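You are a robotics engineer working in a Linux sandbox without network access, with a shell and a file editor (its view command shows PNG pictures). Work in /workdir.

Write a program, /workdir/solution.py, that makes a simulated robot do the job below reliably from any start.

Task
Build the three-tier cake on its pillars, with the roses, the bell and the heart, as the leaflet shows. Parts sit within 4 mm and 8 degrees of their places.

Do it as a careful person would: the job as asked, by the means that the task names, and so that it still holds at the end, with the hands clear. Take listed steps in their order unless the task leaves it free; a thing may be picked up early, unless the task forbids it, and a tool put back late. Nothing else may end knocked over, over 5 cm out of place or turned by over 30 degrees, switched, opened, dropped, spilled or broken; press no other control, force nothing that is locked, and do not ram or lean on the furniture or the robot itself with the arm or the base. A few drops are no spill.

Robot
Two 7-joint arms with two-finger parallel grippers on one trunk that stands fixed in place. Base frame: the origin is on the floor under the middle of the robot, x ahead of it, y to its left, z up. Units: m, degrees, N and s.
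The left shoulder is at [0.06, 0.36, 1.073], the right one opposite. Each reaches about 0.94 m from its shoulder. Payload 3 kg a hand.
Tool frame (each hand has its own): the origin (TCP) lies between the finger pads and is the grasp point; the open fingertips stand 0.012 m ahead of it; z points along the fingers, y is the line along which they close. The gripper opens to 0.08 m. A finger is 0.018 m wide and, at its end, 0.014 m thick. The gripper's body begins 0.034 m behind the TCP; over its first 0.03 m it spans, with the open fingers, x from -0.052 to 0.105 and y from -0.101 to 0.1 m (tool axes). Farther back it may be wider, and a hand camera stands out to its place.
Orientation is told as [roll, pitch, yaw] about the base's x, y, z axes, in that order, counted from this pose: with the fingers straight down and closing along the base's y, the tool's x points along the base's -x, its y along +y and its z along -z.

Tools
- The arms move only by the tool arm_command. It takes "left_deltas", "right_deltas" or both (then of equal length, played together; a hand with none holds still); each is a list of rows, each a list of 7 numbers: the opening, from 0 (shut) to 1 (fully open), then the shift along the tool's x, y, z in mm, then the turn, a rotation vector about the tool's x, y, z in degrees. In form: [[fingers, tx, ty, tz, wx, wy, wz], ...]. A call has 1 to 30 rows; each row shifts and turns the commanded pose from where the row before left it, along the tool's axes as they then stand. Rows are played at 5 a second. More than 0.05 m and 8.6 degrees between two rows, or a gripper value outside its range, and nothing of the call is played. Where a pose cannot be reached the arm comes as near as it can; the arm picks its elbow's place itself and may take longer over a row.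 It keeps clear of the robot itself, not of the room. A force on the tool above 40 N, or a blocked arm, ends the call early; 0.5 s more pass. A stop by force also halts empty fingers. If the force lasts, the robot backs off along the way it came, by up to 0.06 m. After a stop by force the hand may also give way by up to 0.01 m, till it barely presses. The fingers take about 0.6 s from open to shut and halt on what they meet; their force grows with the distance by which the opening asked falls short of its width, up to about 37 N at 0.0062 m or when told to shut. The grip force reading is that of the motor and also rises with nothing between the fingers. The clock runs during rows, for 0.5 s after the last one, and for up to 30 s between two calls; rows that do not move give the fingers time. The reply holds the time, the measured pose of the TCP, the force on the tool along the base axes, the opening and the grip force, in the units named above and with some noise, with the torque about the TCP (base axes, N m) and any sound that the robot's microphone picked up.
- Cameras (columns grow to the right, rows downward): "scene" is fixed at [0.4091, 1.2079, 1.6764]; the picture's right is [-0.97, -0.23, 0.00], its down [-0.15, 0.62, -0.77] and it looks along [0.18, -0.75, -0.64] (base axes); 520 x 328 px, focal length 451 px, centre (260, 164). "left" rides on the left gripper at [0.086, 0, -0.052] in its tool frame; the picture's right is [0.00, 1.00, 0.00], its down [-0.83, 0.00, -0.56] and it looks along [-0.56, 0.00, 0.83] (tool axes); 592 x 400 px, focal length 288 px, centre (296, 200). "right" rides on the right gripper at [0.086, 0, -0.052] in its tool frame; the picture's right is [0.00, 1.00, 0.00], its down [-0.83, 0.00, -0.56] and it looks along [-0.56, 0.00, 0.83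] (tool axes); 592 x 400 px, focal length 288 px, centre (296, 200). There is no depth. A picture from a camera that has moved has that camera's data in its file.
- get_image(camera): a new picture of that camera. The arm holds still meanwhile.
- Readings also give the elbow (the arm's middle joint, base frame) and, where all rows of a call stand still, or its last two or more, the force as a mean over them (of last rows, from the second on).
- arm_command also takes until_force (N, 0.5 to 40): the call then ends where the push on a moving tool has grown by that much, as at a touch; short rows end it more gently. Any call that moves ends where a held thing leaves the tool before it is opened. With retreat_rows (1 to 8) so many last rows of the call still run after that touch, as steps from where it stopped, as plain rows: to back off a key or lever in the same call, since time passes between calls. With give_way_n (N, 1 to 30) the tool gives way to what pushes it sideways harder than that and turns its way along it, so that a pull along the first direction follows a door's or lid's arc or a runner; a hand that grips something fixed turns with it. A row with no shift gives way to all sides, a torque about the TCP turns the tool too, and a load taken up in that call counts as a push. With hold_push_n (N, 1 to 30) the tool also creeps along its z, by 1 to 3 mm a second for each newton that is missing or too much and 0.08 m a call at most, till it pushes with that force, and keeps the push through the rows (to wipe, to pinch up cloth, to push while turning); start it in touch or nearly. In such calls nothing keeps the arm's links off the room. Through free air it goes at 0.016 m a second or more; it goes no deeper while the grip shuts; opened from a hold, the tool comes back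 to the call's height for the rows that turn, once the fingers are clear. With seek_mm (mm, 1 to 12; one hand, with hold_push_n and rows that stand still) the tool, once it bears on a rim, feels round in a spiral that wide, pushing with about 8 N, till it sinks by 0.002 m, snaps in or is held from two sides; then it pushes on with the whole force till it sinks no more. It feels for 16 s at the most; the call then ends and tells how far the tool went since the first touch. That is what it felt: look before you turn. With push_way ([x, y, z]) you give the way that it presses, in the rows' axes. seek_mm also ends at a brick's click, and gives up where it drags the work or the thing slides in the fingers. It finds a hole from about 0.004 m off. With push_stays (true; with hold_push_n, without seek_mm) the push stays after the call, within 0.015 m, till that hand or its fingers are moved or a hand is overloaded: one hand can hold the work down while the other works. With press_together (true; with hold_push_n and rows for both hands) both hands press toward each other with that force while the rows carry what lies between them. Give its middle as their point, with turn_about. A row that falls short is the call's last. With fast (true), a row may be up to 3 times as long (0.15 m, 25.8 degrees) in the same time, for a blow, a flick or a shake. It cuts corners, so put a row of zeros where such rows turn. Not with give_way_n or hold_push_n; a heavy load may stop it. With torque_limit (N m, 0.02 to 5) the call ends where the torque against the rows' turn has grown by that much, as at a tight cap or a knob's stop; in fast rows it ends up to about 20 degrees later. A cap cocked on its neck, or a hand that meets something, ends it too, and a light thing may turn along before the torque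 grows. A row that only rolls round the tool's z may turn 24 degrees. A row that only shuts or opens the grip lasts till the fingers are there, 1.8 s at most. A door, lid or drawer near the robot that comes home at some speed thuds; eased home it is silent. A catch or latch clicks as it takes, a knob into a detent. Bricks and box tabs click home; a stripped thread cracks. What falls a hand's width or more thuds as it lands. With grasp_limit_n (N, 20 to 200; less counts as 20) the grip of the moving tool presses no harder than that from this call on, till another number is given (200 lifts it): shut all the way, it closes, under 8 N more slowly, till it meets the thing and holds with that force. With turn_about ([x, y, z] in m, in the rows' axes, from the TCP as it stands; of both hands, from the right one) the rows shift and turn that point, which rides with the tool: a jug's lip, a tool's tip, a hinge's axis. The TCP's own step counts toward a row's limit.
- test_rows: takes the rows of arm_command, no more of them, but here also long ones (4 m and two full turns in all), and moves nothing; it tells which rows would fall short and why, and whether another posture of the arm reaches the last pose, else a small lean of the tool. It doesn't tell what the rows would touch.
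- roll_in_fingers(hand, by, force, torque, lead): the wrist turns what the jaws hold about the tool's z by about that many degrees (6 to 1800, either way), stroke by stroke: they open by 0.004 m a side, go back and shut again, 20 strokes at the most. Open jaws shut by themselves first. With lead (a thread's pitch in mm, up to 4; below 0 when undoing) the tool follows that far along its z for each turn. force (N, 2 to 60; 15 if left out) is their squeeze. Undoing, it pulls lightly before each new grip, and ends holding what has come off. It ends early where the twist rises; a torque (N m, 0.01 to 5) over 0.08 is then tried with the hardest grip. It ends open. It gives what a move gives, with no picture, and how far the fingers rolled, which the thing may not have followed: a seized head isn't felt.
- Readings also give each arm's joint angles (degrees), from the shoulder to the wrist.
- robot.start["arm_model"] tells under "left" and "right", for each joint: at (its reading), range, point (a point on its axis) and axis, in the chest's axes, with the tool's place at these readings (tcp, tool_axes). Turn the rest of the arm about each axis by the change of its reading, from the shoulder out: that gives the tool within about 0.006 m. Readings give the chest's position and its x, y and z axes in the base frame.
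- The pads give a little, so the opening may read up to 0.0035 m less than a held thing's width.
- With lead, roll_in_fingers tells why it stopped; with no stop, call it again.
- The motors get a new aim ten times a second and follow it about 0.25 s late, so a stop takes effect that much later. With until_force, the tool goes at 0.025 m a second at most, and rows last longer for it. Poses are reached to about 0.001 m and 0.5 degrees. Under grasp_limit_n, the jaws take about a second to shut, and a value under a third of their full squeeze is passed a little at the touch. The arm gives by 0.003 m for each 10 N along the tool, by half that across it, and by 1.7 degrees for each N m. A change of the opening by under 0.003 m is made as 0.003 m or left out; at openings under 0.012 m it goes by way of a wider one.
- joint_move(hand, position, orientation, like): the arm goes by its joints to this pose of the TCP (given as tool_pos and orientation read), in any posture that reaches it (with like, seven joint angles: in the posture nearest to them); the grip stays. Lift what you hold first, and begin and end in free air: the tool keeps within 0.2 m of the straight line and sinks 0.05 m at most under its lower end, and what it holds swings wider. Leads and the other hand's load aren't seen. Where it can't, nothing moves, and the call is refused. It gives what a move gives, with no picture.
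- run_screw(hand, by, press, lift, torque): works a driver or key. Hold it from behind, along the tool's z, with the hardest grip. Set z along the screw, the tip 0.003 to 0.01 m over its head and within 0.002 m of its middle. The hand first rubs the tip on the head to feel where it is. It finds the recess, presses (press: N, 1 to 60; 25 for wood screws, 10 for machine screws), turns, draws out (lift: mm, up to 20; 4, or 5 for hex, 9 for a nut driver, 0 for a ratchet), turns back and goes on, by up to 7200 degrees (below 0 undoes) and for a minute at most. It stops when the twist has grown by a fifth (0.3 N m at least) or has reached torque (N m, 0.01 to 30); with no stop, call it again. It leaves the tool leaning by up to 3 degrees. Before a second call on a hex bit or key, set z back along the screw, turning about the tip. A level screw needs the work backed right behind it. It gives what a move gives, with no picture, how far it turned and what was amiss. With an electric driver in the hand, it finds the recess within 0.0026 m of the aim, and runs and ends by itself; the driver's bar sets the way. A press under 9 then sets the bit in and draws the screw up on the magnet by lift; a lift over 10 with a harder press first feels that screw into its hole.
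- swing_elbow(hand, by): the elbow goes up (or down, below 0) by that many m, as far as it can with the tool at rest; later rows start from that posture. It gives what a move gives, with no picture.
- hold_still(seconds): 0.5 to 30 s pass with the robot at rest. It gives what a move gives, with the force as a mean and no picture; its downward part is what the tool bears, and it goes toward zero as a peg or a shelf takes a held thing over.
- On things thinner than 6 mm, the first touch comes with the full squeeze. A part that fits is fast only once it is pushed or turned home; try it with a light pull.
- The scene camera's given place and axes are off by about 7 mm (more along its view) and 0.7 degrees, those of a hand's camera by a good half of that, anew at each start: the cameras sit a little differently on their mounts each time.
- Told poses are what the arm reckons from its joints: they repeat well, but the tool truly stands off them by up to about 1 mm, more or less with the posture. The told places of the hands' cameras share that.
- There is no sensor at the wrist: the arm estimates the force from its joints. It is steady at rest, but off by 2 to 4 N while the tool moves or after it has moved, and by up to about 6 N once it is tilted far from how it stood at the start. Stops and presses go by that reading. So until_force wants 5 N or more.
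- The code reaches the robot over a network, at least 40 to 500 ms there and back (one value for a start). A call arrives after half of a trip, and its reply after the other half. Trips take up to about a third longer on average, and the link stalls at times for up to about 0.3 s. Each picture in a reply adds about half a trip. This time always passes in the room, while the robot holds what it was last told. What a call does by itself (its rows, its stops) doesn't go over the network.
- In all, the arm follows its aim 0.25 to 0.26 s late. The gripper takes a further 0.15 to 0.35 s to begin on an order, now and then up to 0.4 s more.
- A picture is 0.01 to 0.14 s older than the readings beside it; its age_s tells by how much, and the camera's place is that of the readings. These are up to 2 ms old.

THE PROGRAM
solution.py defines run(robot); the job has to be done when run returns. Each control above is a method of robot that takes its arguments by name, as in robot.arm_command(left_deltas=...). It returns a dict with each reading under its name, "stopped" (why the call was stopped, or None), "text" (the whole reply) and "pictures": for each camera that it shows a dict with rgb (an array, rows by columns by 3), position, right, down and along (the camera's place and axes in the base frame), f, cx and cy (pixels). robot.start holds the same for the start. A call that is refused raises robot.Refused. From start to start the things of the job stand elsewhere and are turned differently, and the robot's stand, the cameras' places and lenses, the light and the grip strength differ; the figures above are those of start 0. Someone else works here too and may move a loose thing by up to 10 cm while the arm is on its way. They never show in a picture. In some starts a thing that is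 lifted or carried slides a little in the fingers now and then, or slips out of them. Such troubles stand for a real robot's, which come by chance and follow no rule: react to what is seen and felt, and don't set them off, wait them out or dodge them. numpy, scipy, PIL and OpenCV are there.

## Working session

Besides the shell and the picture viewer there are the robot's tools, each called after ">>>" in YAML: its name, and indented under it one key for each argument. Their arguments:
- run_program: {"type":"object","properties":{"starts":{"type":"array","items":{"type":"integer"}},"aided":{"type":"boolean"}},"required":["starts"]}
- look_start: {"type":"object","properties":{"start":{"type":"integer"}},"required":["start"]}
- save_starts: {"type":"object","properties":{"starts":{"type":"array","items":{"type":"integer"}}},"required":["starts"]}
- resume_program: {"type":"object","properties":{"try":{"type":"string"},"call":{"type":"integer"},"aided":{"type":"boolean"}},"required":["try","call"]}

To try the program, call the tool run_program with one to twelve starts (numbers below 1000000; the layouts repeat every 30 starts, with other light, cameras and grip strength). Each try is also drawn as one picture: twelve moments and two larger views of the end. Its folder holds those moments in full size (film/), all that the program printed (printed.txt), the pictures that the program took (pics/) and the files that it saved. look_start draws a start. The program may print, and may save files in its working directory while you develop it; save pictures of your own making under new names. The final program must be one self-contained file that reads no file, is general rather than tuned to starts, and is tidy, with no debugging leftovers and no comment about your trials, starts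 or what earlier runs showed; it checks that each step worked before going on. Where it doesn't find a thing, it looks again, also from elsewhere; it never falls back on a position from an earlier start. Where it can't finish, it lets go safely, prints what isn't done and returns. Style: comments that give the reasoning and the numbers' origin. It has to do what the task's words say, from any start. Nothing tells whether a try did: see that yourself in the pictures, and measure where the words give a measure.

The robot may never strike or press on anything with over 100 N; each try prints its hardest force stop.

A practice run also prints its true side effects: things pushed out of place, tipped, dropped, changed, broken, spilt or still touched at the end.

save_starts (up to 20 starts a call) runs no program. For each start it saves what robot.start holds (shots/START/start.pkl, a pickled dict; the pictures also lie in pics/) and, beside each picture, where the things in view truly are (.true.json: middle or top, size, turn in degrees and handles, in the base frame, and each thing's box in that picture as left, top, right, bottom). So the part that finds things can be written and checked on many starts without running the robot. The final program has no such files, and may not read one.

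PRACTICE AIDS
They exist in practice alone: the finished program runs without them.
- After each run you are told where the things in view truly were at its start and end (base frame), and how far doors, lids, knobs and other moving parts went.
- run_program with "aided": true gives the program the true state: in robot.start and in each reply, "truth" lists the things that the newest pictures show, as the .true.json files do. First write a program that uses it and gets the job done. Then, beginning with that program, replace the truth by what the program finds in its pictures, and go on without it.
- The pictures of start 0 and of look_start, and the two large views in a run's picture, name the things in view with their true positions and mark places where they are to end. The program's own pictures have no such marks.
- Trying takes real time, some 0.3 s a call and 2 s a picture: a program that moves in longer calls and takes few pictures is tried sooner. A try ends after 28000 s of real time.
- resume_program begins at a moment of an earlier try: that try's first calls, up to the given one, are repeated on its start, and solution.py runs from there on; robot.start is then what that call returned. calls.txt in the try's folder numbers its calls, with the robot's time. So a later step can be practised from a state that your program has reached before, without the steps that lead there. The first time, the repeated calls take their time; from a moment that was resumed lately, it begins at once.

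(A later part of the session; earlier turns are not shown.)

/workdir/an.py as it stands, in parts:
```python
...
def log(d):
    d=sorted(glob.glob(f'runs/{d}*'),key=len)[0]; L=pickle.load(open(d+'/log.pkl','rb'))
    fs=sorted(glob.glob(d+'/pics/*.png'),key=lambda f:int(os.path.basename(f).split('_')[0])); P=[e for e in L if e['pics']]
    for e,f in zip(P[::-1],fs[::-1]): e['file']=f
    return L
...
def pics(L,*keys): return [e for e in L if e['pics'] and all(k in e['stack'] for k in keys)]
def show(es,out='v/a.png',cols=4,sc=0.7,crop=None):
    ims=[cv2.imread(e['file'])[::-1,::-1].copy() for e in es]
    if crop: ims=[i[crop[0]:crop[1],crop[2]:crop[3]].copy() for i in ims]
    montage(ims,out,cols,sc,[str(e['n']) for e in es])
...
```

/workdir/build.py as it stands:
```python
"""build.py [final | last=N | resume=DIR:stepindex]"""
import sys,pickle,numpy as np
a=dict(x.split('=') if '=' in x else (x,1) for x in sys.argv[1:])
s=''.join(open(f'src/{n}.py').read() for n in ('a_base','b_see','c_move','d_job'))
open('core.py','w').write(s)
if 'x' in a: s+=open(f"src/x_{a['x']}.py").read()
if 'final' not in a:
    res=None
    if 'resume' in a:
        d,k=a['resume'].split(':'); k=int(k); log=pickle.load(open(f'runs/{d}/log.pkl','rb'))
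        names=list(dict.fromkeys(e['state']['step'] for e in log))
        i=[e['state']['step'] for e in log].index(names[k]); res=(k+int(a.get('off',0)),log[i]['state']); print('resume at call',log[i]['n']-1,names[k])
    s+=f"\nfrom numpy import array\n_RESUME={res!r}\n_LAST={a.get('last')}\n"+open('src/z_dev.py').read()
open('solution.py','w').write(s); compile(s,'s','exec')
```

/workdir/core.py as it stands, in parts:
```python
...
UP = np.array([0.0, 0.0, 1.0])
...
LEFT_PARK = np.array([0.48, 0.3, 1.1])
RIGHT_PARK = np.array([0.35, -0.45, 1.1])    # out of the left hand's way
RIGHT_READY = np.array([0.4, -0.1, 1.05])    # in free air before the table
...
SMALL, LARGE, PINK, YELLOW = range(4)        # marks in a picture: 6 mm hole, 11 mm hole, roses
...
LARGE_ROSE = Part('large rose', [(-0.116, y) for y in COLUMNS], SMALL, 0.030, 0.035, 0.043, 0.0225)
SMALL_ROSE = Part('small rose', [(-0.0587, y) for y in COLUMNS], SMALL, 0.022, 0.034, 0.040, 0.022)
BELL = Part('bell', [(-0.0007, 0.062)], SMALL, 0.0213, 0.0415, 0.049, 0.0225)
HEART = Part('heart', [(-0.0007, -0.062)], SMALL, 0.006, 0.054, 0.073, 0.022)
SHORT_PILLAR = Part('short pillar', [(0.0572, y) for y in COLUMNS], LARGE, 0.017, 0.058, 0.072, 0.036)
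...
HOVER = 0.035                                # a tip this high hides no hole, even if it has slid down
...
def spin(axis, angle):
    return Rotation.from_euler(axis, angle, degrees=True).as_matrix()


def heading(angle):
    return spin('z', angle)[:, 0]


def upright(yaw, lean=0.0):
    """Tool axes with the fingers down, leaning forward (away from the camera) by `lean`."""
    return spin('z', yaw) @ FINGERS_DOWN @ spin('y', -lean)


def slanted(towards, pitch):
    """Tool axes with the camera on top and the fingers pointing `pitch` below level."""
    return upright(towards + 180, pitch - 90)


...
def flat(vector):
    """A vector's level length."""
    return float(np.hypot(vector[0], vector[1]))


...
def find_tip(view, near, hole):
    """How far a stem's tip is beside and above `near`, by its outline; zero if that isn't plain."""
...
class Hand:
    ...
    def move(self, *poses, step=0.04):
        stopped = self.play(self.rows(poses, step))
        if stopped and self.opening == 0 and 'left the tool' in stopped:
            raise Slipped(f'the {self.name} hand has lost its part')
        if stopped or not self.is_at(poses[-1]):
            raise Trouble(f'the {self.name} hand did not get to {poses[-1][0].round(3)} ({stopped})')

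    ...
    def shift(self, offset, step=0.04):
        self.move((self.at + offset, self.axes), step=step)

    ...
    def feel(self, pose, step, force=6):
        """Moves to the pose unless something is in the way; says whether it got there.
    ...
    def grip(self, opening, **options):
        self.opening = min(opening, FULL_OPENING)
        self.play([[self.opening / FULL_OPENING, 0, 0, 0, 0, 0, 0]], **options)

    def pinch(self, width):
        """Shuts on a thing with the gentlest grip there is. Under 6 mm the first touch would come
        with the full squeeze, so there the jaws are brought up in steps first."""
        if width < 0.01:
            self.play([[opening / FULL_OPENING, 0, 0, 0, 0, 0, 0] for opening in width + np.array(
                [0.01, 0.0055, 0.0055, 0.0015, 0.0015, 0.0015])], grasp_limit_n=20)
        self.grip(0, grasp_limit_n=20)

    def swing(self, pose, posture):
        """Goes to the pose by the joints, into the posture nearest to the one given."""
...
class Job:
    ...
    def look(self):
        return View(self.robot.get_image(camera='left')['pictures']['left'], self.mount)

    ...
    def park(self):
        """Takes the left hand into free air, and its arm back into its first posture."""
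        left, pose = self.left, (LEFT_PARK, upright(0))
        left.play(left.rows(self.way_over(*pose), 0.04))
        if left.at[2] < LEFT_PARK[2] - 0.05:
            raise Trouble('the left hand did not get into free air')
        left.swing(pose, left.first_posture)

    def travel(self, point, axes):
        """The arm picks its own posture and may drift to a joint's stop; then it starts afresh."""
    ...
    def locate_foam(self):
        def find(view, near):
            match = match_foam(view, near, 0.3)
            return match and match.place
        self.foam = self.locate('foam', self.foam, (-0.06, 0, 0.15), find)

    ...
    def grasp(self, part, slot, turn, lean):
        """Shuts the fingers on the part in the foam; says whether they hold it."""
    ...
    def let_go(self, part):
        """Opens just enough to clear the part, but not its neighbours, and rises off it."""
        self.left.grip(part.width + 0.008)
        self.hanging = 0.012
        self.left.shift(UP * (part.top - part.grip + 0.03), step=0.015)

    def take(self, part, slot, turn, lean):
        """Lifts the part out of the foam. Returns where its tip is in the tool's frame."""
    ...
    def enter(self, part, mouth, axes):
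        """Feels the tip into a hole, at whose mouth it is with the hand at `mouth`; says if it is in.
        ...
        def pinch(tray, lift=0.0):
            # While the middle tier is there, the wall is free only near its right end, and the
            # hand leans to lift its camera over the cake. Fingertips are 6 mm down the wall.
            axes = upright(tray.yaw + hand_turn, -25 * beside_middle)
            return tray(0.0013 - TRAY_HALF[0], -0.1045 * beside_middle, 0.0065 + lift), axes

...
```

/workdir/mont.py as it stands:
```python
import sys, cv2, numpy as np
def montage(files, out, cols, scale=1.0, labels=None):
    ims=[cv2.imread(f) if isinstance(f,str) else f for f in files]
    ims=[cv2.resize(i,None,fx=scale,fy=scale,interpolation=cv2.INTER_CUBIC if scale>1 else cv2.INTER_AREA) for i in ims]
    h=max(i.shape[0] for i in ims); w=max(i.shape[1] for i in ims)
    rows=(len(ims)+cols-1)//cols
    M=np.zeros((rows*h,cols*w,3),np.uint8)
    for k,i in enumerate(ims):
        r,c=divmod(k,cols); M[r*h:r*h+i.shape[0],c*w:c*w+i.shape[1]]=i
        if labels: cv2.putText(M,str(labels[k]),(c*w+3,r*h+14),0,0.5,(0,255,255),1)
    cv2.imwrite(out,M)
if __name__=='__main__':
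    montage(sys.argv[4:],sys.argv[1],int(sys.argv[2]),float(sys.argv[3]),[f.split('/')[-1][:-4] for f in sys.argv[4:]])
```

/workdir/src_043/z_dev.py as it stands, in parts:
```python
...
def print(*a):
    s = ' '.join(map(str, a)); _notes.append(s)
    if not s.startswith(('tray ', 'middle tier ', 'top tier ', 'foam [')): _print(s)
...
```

```bash
cd /workdir && cat > src/x_hand.py <<'E'

# ======== practice: pass parts from hand to hand ========
def frame(first, second):
    third = np.cross(first, second); third /= np.linalg.norm(third)
    return np.array([first, np.cross(third, first), third]).T
PICK = {'large rose': (0.035, 0.030), 'small rose': (0.033, 0.022), 'bell': (0.033, 0.027), 'heart': (0.061, 0.04), 'short pillar': (0.051, 0.017), 'long pillar': (0.068, 0.02)}
def _t(self, label, part):
    r = self.robot.get_image(camera='left'); self.robot.get_image(camera='right')
    key = {'large rose':'large sugar','small rose':'small sugar'}.get(part.name, part.name)
    ts = [t for t in r['truth'] if key in t['name'] and t['centre'][2] > 0.9]
    print('  ', label, 'w', self.left.width, self.right.width, 'F', self.left.force, self.right.force, [(np.round(1000 * self.left.axes.T @ (t['centre'] - self.left.at)).tolist(), t['tilt']) for t in ts])
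def _hand(self, part, slot, alpha, side):
    left, right = self.left, self.right
    print(part.name, alpha, side)
    tip = self.take(part, slot, -90 if part is HEART else 0, 0)
    H = np.array([0.5, -0.03, 1.05]); LP = [0, -13, 30, 143, 82, 50, -25]
    first, second = slanted(90, 25), upright(90, 65)
    hr = part.depth - 0.015; sw = 0.005 if part.hole == SMALL else 0.01
    cross = slanted(-90, 40) @ spin('z', 90); P2 = (H - cross[:, 2] * (part.grip - hr), cross)
    self.park()
    left.swing(P2, LP)
    right.opening = 0.03
    right.move((RIGHT_READY, upright(0)))
    right.swing((H - 0.08 * second[:, 2], second), [60, -5, -25, 138, 94, 46, -128])
    print('   R in', right.feel((H, second), 0.005), np.round(1000 * (right.at - H)))
    right.pinch(sw); _t(self, 'both', part)
    left.grip(part.width + 0.014); left.shift(-0.08 * cross[:, 2])
    right.move((H, second @ spin('z', 90)), (H, first))
    h, w = PICK[part.name]
    stem = np.array([side * np.sin(np.radians(alpha)), 0, np.cos(np.radians(alpha))])
    axes = frame(UP, heading(-90)) @ frame(stem, UP).T
    P1 = (H - UP * (h - hr), axes); left.opening = w + 0.014
    left.move((P1[0] - 0.08 * axes[:, 2], axes))
    print('   L in', left.feel(P1, 0.005), np.round(1000 * (left.at - P1[0])), left.joints)
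    left.pinch(w); _t(self, 'side', part)
    right.grip(0.03); right.shift(-0.08 * first[:, 2])
    # the real sequence
    print('   R in', right.feel((H, first), 0.005), np.round(1000 * (right.at - H)))
    right.pinch(sw)
    left.grip(w + 0.014); left.shift(-0.08 * axes[:, 2])
    right.move((H, first @ spin('z', -90)), (H, second))
    left.opening = part.width + 0.014
    left.move((P2[0] - 0.08 * cross[:, 2], cross))
    print('   L in', left.feel(P2, 0.005), np.round(1000 * (left.at - P2[0])))
    left.pinch(part.width); right.grip(0.03); right.shift(-0.08 * second[:, 2]); _t(self, 'end', part)
    right.swing((RIGHT_READY - [0, 0.15, 0], upright(0)), right.first_posture); right.move((RIGHT_PARK, upright(0)))
    left.swing((LEFT_PARK, upright(0)), left.first_posture)
    axes = upright(self.foam.yaw - 90 * (part is HEART), 0); L = part.grip
    self.travel(self.foam(*slot, HOVER + L), axes)
    view = self.look()
    off = find_tip(view, left.at - L * UP, part.hole); print('   tip off', (off * 1000).round(1))
    print('   in', self.enter(part, self.foam(*slot, 0.004 + L) - off, axes)); self.let_go(part)
def _flats(self, part, slot):
    left = self.left
    for turn in (0, 9, 18, 27, 36, -18):
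        self.locate_foam(); self.grasp(part, slot, turn, 0); w = left.width
        left.shift(0.006 * UP); left.shift(-0.005 * UP); w2 = left.width; self.let_go(part)
        r = self.robot.get_image(camera='left')
        print(part.name, turn, w, w2, [t['yaw'] + 90 - round(self.foam.yaw) for t in r['truth'] if flat(t['centre'] - self.foam(*slot)) < 0.01])
def _xsteps(self):
    def f(part, alpha, side):
        def g():
            try: _hand(self, part, part.slots[0], alpha, side)
            except Trouble as t:
                print(part.name, t, self.left.at, self.right.at); self.left.grip(0.06); self.right.grip(0.06)
                self.right.shift(-0.08 * self.right.axes[:, 2]); self.right.swing((RIGHT_PARK, upright(0)), self.right.first_posture)
                self.left.swing((LEFT_PARK, upright(0)), self.left.first_posture)
        return part.name, g
    return [('survey', self.survey), ('foam', self.draw_foam_near), f(BELL, 120, -1), f(LARGE_ROSE, 105, 1), f(SMALL_ROSE, 60, -1), f(SHORT_PILLAR, 90, 1), f(HEART, 90, -1),
        ('flats', lambda: (_flats(self, SMALL_ROSE, SMALL_ROSE.slots[1]), _flats(self, LARGE_ROSE, LARGE_ROSE.slots[2])))]
Job.steps = _xsteps
E
python3 build.py x=hand
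```

```text
(no output)
```

>>> run_program:
  starts: [0]
  aided: true

```text
start 0: the program ran to its end; ended at 795 s after 449 calls; force stops 0; side effects: none; picture: runs/045_start0/film.png
truly, at the start (base frame, m): bottom cake tier middle [0.716, 0.183, 0.773], turned -87.0 degrees; middle cake tier middle [0.647, 0.536, 0.794], turned -89.0 degrees; top cake tier middle [0.783, 0.438, 0.792], turned -89.0 degrees; large sugar rose middle [0.603, -0.013, 0.766], turned -89.0 degrees; small sugar rose middle [0.66, -0.011, 0.764], turned -89.0 degrees; short pillar middle [0.776, -0.008, 0.78], turned -89.0 degrees; long pillar middle [0.836, -0.007, 0.789], turned -89.0 degrees; large sugar rose middle [0.604, -0.075, 0.766], turned -89.0 degrees; small sugar rose middle [0.661, -0.073, 0.764], turned -89.0 degrees; short pillar middle [0.777, -0.07, 0.78], turned -89.0 degrees; long pillar middle [0.837, -0.069, 0.789], turned -89.0 degrees; large sugar rose middle [0.605, -0.137, 0.766], turned -89.0 degrees; small sugar rose middle [0.662, -0.135, 0.764], turned -89.0 degrees; short pillar middle [0.778, -0.132, 0.78], turned -89.0 degrees; long pillar middle [0.838, -0.131, 0.789], turned -89.0 degrees; large sugar rose middle [0.607, -0.199, 0.766], turned -89.0 degrees
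truly, at the end (base frame, m): bottom cake tier middle [0.716, 0.183, 0.773], turned -87.0 degrees; middle cake tier middle [0.647, 0.536, 0.794], turned -89.0 degrees; top cake tier middle [0.783, 0.438, 0.792], turned -89.0 degrees; large sugar rose middle [0.517, 0.015, 0.774], turned -89.0 degrees; small sugar rose middle [0.549, 0.014, 0.764], turned -101.0 degrees; short pillar middle [0.664, 0.019, 0.78], turned -87.0 degrees; long pillar middle [0.722, 0.022, 0.79], turned -88.0 degrees; large sugar rose middle [0.492, -0.05, 0.765], turned -89.0 degrees; small sugar rose middle [0.55, -0.048, 0.764], turned -86.0 degrees; short pillar middle [0.666, -0.044, 0.78], turned -88.0 degrees; long pillar middle [0.724, -0.04, 0.79], turned -88.0 degrees; large sugar rose middle [0.496, -0.111, 0.765], turned -89.0 degrees; small sugar rose middle [0.553, -0.11, 0.764], turned -88.0 degrees; short pillar middle [0.668, -0.106, 0.78], turned -88.0 degrees; long pillar middle [0.726, -0.102, 0.79], turned -88.0 degrees; large sugar rose middle [0.497, -0.173, 0.765], turned -88.0 degrees
3.1] []
   L in True [-1. -1. -0.] [8.1, 4.6, 25.2, 130.4, 86.5, 44.8, -124.0]
   side w 0.0241 0.0041 F [ 1.2  1.7 -1.2] [-3.9  2.8  0.7] []
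   R in True [ 1. -1.  1.]
   L in True [ 0. -1.  0.]
   end w 0.0215 0.03 F [ 1.5  2.2 -1.5] [-1.4  1.6  2. ] []
   tip off [-0.   0.9  0. ]
   in True
large rose 105 1
   R in True [ 0.  0. -1.]
   both w 0.0296 0.0041 F [ 0.7  2.4 -1.4] [-1.6  0.3 -0.8] [([-0.0, -1.0, 13.0], 50)]
   L in True [-0.  0.  0.] [8.8, 7.5, 20.3, 132.0, 100.3, 58.0, 41.2]
   side w 0.0292 0.0041 F [ 2.8  2.2 -1.7] [-2.9  1.7 -1.2] [([13.0, 0.0, -2.0], 179)]
   R in True [ 0. -0.  0.]
   L in True [0. 0. 1.]
   end w 0.0292 0.0303 F [0.9 3.5 0.4] [-2.2  2.4 -0.2] [([2.0, -1.0, 14.0], 51)]
   tip off [0.  0.  0.6]
   in False
small rose 60 -1
   R in True [ 0.  0. -0.]
   both w 0.0218 0.0041 F [ 0.8  1.7 -1.1] [-0.7  1.6  1.3] [([-1.0, -1.0, 14.0], 50)]
   L in True [-1.  1.  0.] [4.8, 29.0, 18.1, 129.6, 116.1, 103.2, -161.3]
   side w 0.0215 0.0041 F [ 2.9  2.2 -1.9] [-3.2  2.5  1.3] [([-10.0, 0.0, 7.0], 180)]
   R in True [ 1. -0.  0.]
   L in True [ 1. -1.  1.]
   end w 0.0215 0.0303 F [ 0.   5.1 -0.6] [-2.6  2.1 -0.3] [([-0.0, -1.0, 12.0], 48)]
   tip off [-0.1  1.5  1.2]
   in True
short pillar 90 1
   R in True [0. 0. 0.]
   both w 0.017 0.0092 F [ 1.1  2.2 -1.4] [-1.6  3.2 -0.6] [([0.0, -1.0, 22.0], 50)]
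   L in True [ 1. -1.  0.] [-4.1, 14.3, 30.2, 132.6, 107.8, 70.1, 30.3]
   side w 0.0163 0.0092 F [ 0.9  4.2 -2. ] [-3.8  2.9  0.1] [([16.0, -0.0, 0.0], 180)]
   R in True [ 0.  0. -0.]
   L in True [-1.  0.  0.]
   end w 0.017 0.0303 F [0.7 1.9 0.2] [-3.2  2.8  0.1] [([-1.0, -2.0, 23.0], 51)]
   tip off [ 0.   0.  -1.8]
   in False
heart 90 -1
   R in True [ 0. -0. -0.]
   both w 0.0059 0.0044 F [ 1.5  2.2 -1.8] [-2.9  1.6  2.2] []
   L in True [0. 0. 0.] [-3.2, 17.7, 29.1, 132.1, 107.6, 70.1, -153.1]
   side w 0.0385 0.0044 F [ 1.2  2.  -3.2] [-3.   2.1  1.8] []
   R in True [-0. -0.  0.]
   L in True [ 0. -2. -2.]
   end w 0.0111 0.0296 F [ 0.9  2.5 -0.3] [-3.   2.4  0.1] []
   tip off [-2.1 -0.1 -0.3]
   in True
small rose 0 0.0218 0.0218 [1.0]
small rose 9 0.0215 0.0215 [0.0]
small rose 18 0.0215 0.0215 [1.0]
small rose 27 0.0218 0.0218 [3.0]
small rose 36 0.0218 0.0218 [3.0]
small rose -18 0.0218 0.0218 [2.0]
large rose 0 0.03 0.03 [0.0]
large rose 9 0.0296 0.0296 [0.0]
large rose 18 0.0296 0.0296 [0.0]
large rose 27 0.03 0.03 [0.0]
large rose 36 0.03 0.03 [0.0]
large rose -18 0.0296 0.0292 [0.0]
The cake is built.
calls 449
```

```bash
cd /workdir && cat > t45.py <<'E'
from an import *
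L=log('045_start0')
P=[e for e in pics(L) if e['stack'][0]=='_t' and e['state']['step'] in ('bell','heart')]
show(P,cols=4,sc=0.7)
E
python3 t45.py; head -c 600 runs/045_start0/printed.txt
```

```text
bell 120 -1
   R in True [-0. -0.  0.]
   both w 0.0207 0.0041 F [ 0.7  2.2 -2. ] [-3.6  1.5  3.1] []
   L in True [-1. -1. -0.] [8.1, 4.6, 25.2, 130.4, 86.5, 44.8, -124.0]
   side w 0.0241 0.0041 F [ 1.2  1.7 -1.2] [-3.9  2.8  0.7] []
   R in True [ 1. -1.  1.]
   L in True [ 0. -1.  0.]
   end w 0.0215 0.03 F [ 1.5  2.2 -1.5] [-1.4  1.6  2. ] []
   tip off [-0.   0.9  0. ]
   in True
large rose 105 1
   R in True [ 0.  0. -1.]
   both w 0.0296 0.0041 F [ 0.7  2.4 -1.4] [-1.6  0.3 -0.8] [([-0.0, -1.0, 13.0], 50)]
   L in True [-0.  0.  0.] [8.8, 7.5, 20.3, 132.0, 100.3, 58.0, 41.2]
   side w 
```

View /workdir/v/a.png

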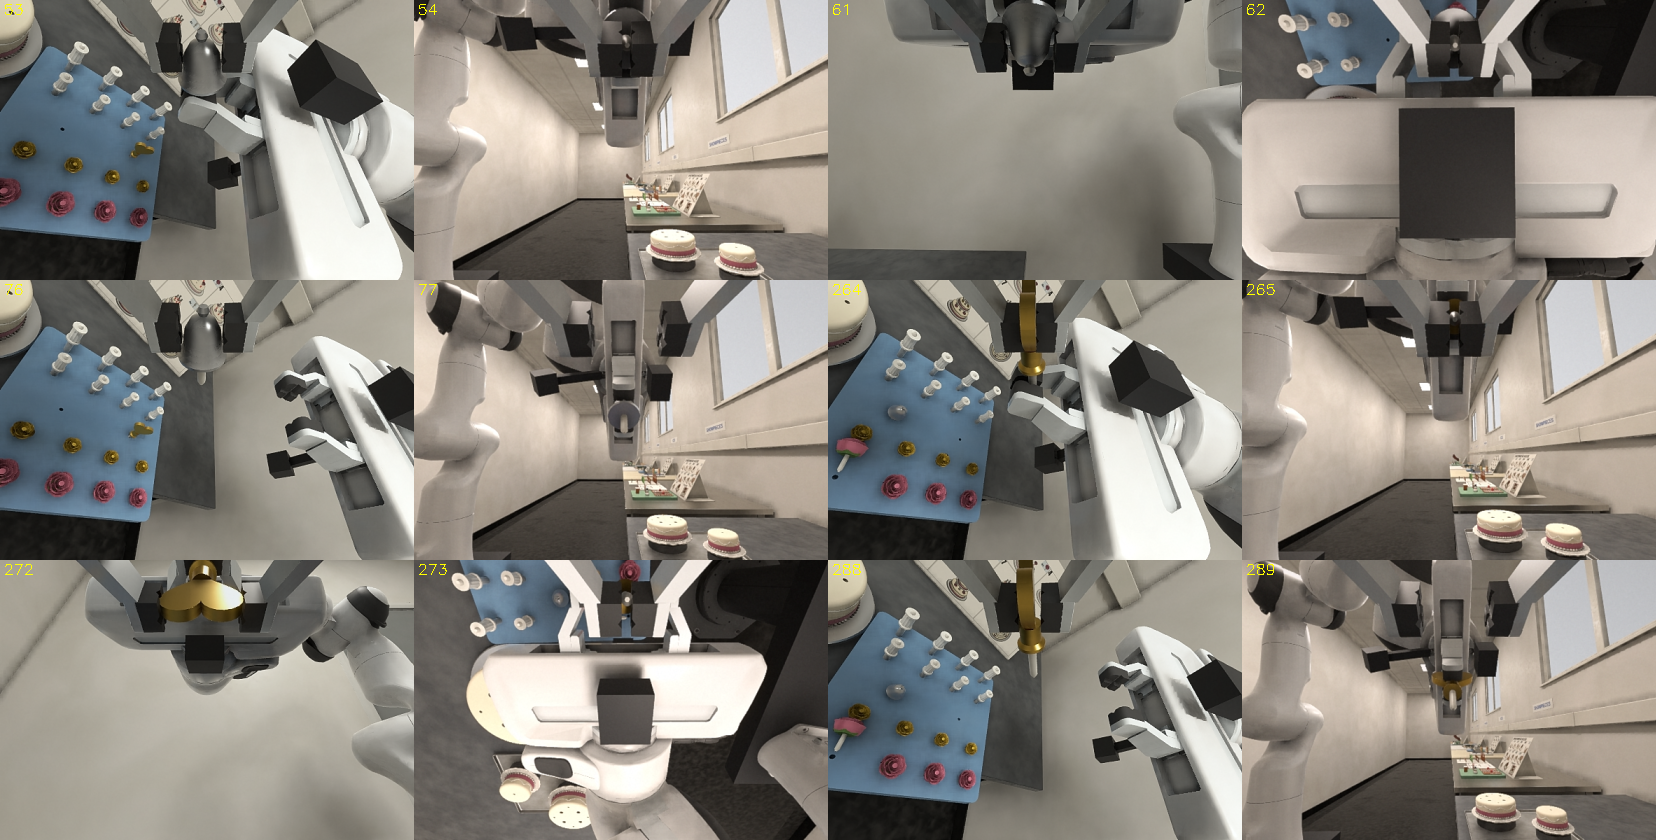

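```bash
cd /workdir && cat > t45.py <<'E'
from an import *
L=log('045_start0')
for e in L[274:300]:
    if 'left_width' in e: print(e['n'],e['stack'][:2],e['left_width'],e['left_grasp_force'],e['left_force'],e['right_width'],e['right_force'],[round(r[0]*80,1) for r in e['kw'].get('left_deltas',[])][:6],(e['stopped'] or '')[:60])
P=[e for e in pics(L) if e['n'] in (264,288) or 289<e['n']<300]
show(P,cols=4,sc=2,crop=(0,200,196,396))
E
python3 t45.py
```

```text
275 ['move', 'shift'] 0.0385 17.7 [2.1, 2.8, -2.1] 0.0303 [-2.9, 1.8, 0.9] [] 
276 ['feel', '_hand'] 0.0385 18.1 [1.5, 2.2, -1.4] 0.0303 [-3.1, 0.9, 0.9] [] 
277 ['pinch', '_hand'] 0.0385 17.7 [1.0, 2.2, -1.3] 0.0059 [-2.4, 0.9, 0.6] [] 
278 ['grip', 'pinch'] 0.0385 17.5 [0.7, 2.0, -1.5] 0.0044 [-2.7, 0.8, 0.4] [] 
279 ['grip', '_hand'] 0.0544 0.1 [1.2, 2.1, -1.5] 0.0044 [-3.3, 0.7, 0.2] [54.0] 
280 ['move', 'shift'] 0.0544 0.0 [2.7, 1.4, -1.1] 0.0044 [-3.4, 0.9, -0.4] [54.0, 54.0] 
281 ['move', '_hand'] 0.0544 0.1 [2.7, 1.7, -1.3] 0.0044 [-1.8, 0.4, 0.1] [] 
282 ['move', '_hand'] 0.0196 0.1 [0.8, 2.2, 0.3] 0.0044 [-2.9, 2.6, -0.3] [20.0, 20.0, 20.0, 20.0, 20.0, 20.0] 
283 ['feel', '_hand'] 0.0196 0.1 [0.4, 2.5, -0.8] 0.0044 [-2.0, 2.0, -1.3] [20.0, 20.0, 20.0, 20.0, 20.0, 20.0] 
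284 ['pinch', '_hand'] 0.0111 17.9 [0.8, 2.5, -0.4] 0.0044 [-2.0, 2.5, -1.0] [np.float64(16.0), np.float64(11.5), np.float64(11.5), np.float64(7.5), np.float64(7.5), np.float64(7.5)] 
285 ['grip', 'pinch'] 0.0111 17.9 [0.9, 2.5, -0.3] 0.0044 [-2.1, 2.5, -1.0] [0.0] 
286 ['grip', '_hand'] 0.0111 17.8 [0.5, 2.8, -0.6] 0.0296 [-1.7, 2.3, -1.1] [] 
287 ['move', 'shift'] 0.0111 18.2 [2.2, 3.1, -1.1] 0.0296 [-3.0, 2.4, 0.1] [] 
290 ['swing', '_hand'] 0.0111 18.4 [0.6, 2.1, -1.7] 0.0296 [-3.6, 3.1, -0.4] [] 
291 ['move', '_hand'] 0.0111 18.6 [0.8, 1.7, -1.1] 0.0296 [-2.0, 2.6, 0.1] [] 
292 ['swing', '_hand'] 0.0111 18.3 [0.6, -0.7, 1.1] 0.0296 [-3.1, 1.6, 1.1] [] 
293 ['move', 'travel'] 0.0111 18.1 [-1.4, -0.1, 0.8] 0.0296 [-3.8, 0.1, -1.3] [0.0, 0.0, 0.0, 0.0, 0.0, 0.0] 
295 ['move', 'settle'] 0.0111 17.8 [-0.3, 0.6, -0.6] 0.0296 [-3.6, 0.9, -1.5] [0.0] 
296 ['move', 'settle'] 0.0111 18.3 [-0.2, -0.7, -0.9] 0.0296 [-3.5, 0.9, -1.5] [0.0] 
297 ['enter', '_hand'] 0.0111 17.5 [-0.3, 0.7, 0.7] 0.0296 [-3.4, 0.9, -1.4] [0.0, 0.0, 0.0, 0.0, 0.0, 0.0] 
298 ['grip', 'let_go'] 0.0141 0.1 [-0.3, 0.6, 0.8] 0.0296 [-3.5, 0.9, -1.5] [14.0] 
299 ['move', 'shift'] 0.0141 0.0 [0.4, -1.1, -0.4] 0.0296 [-3.1, 1.6, -1.6] [14.0, 14.0, 14.0, 14.0] 
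300 ['move', 'travel'] 0.0141 0.1 [0.8, -0.6, 1.0] 0.0296 [-2.5, 1.2, -0.8] [14.0, 14.0, 14.0, 14.0, 14.0, 14.0] 
```

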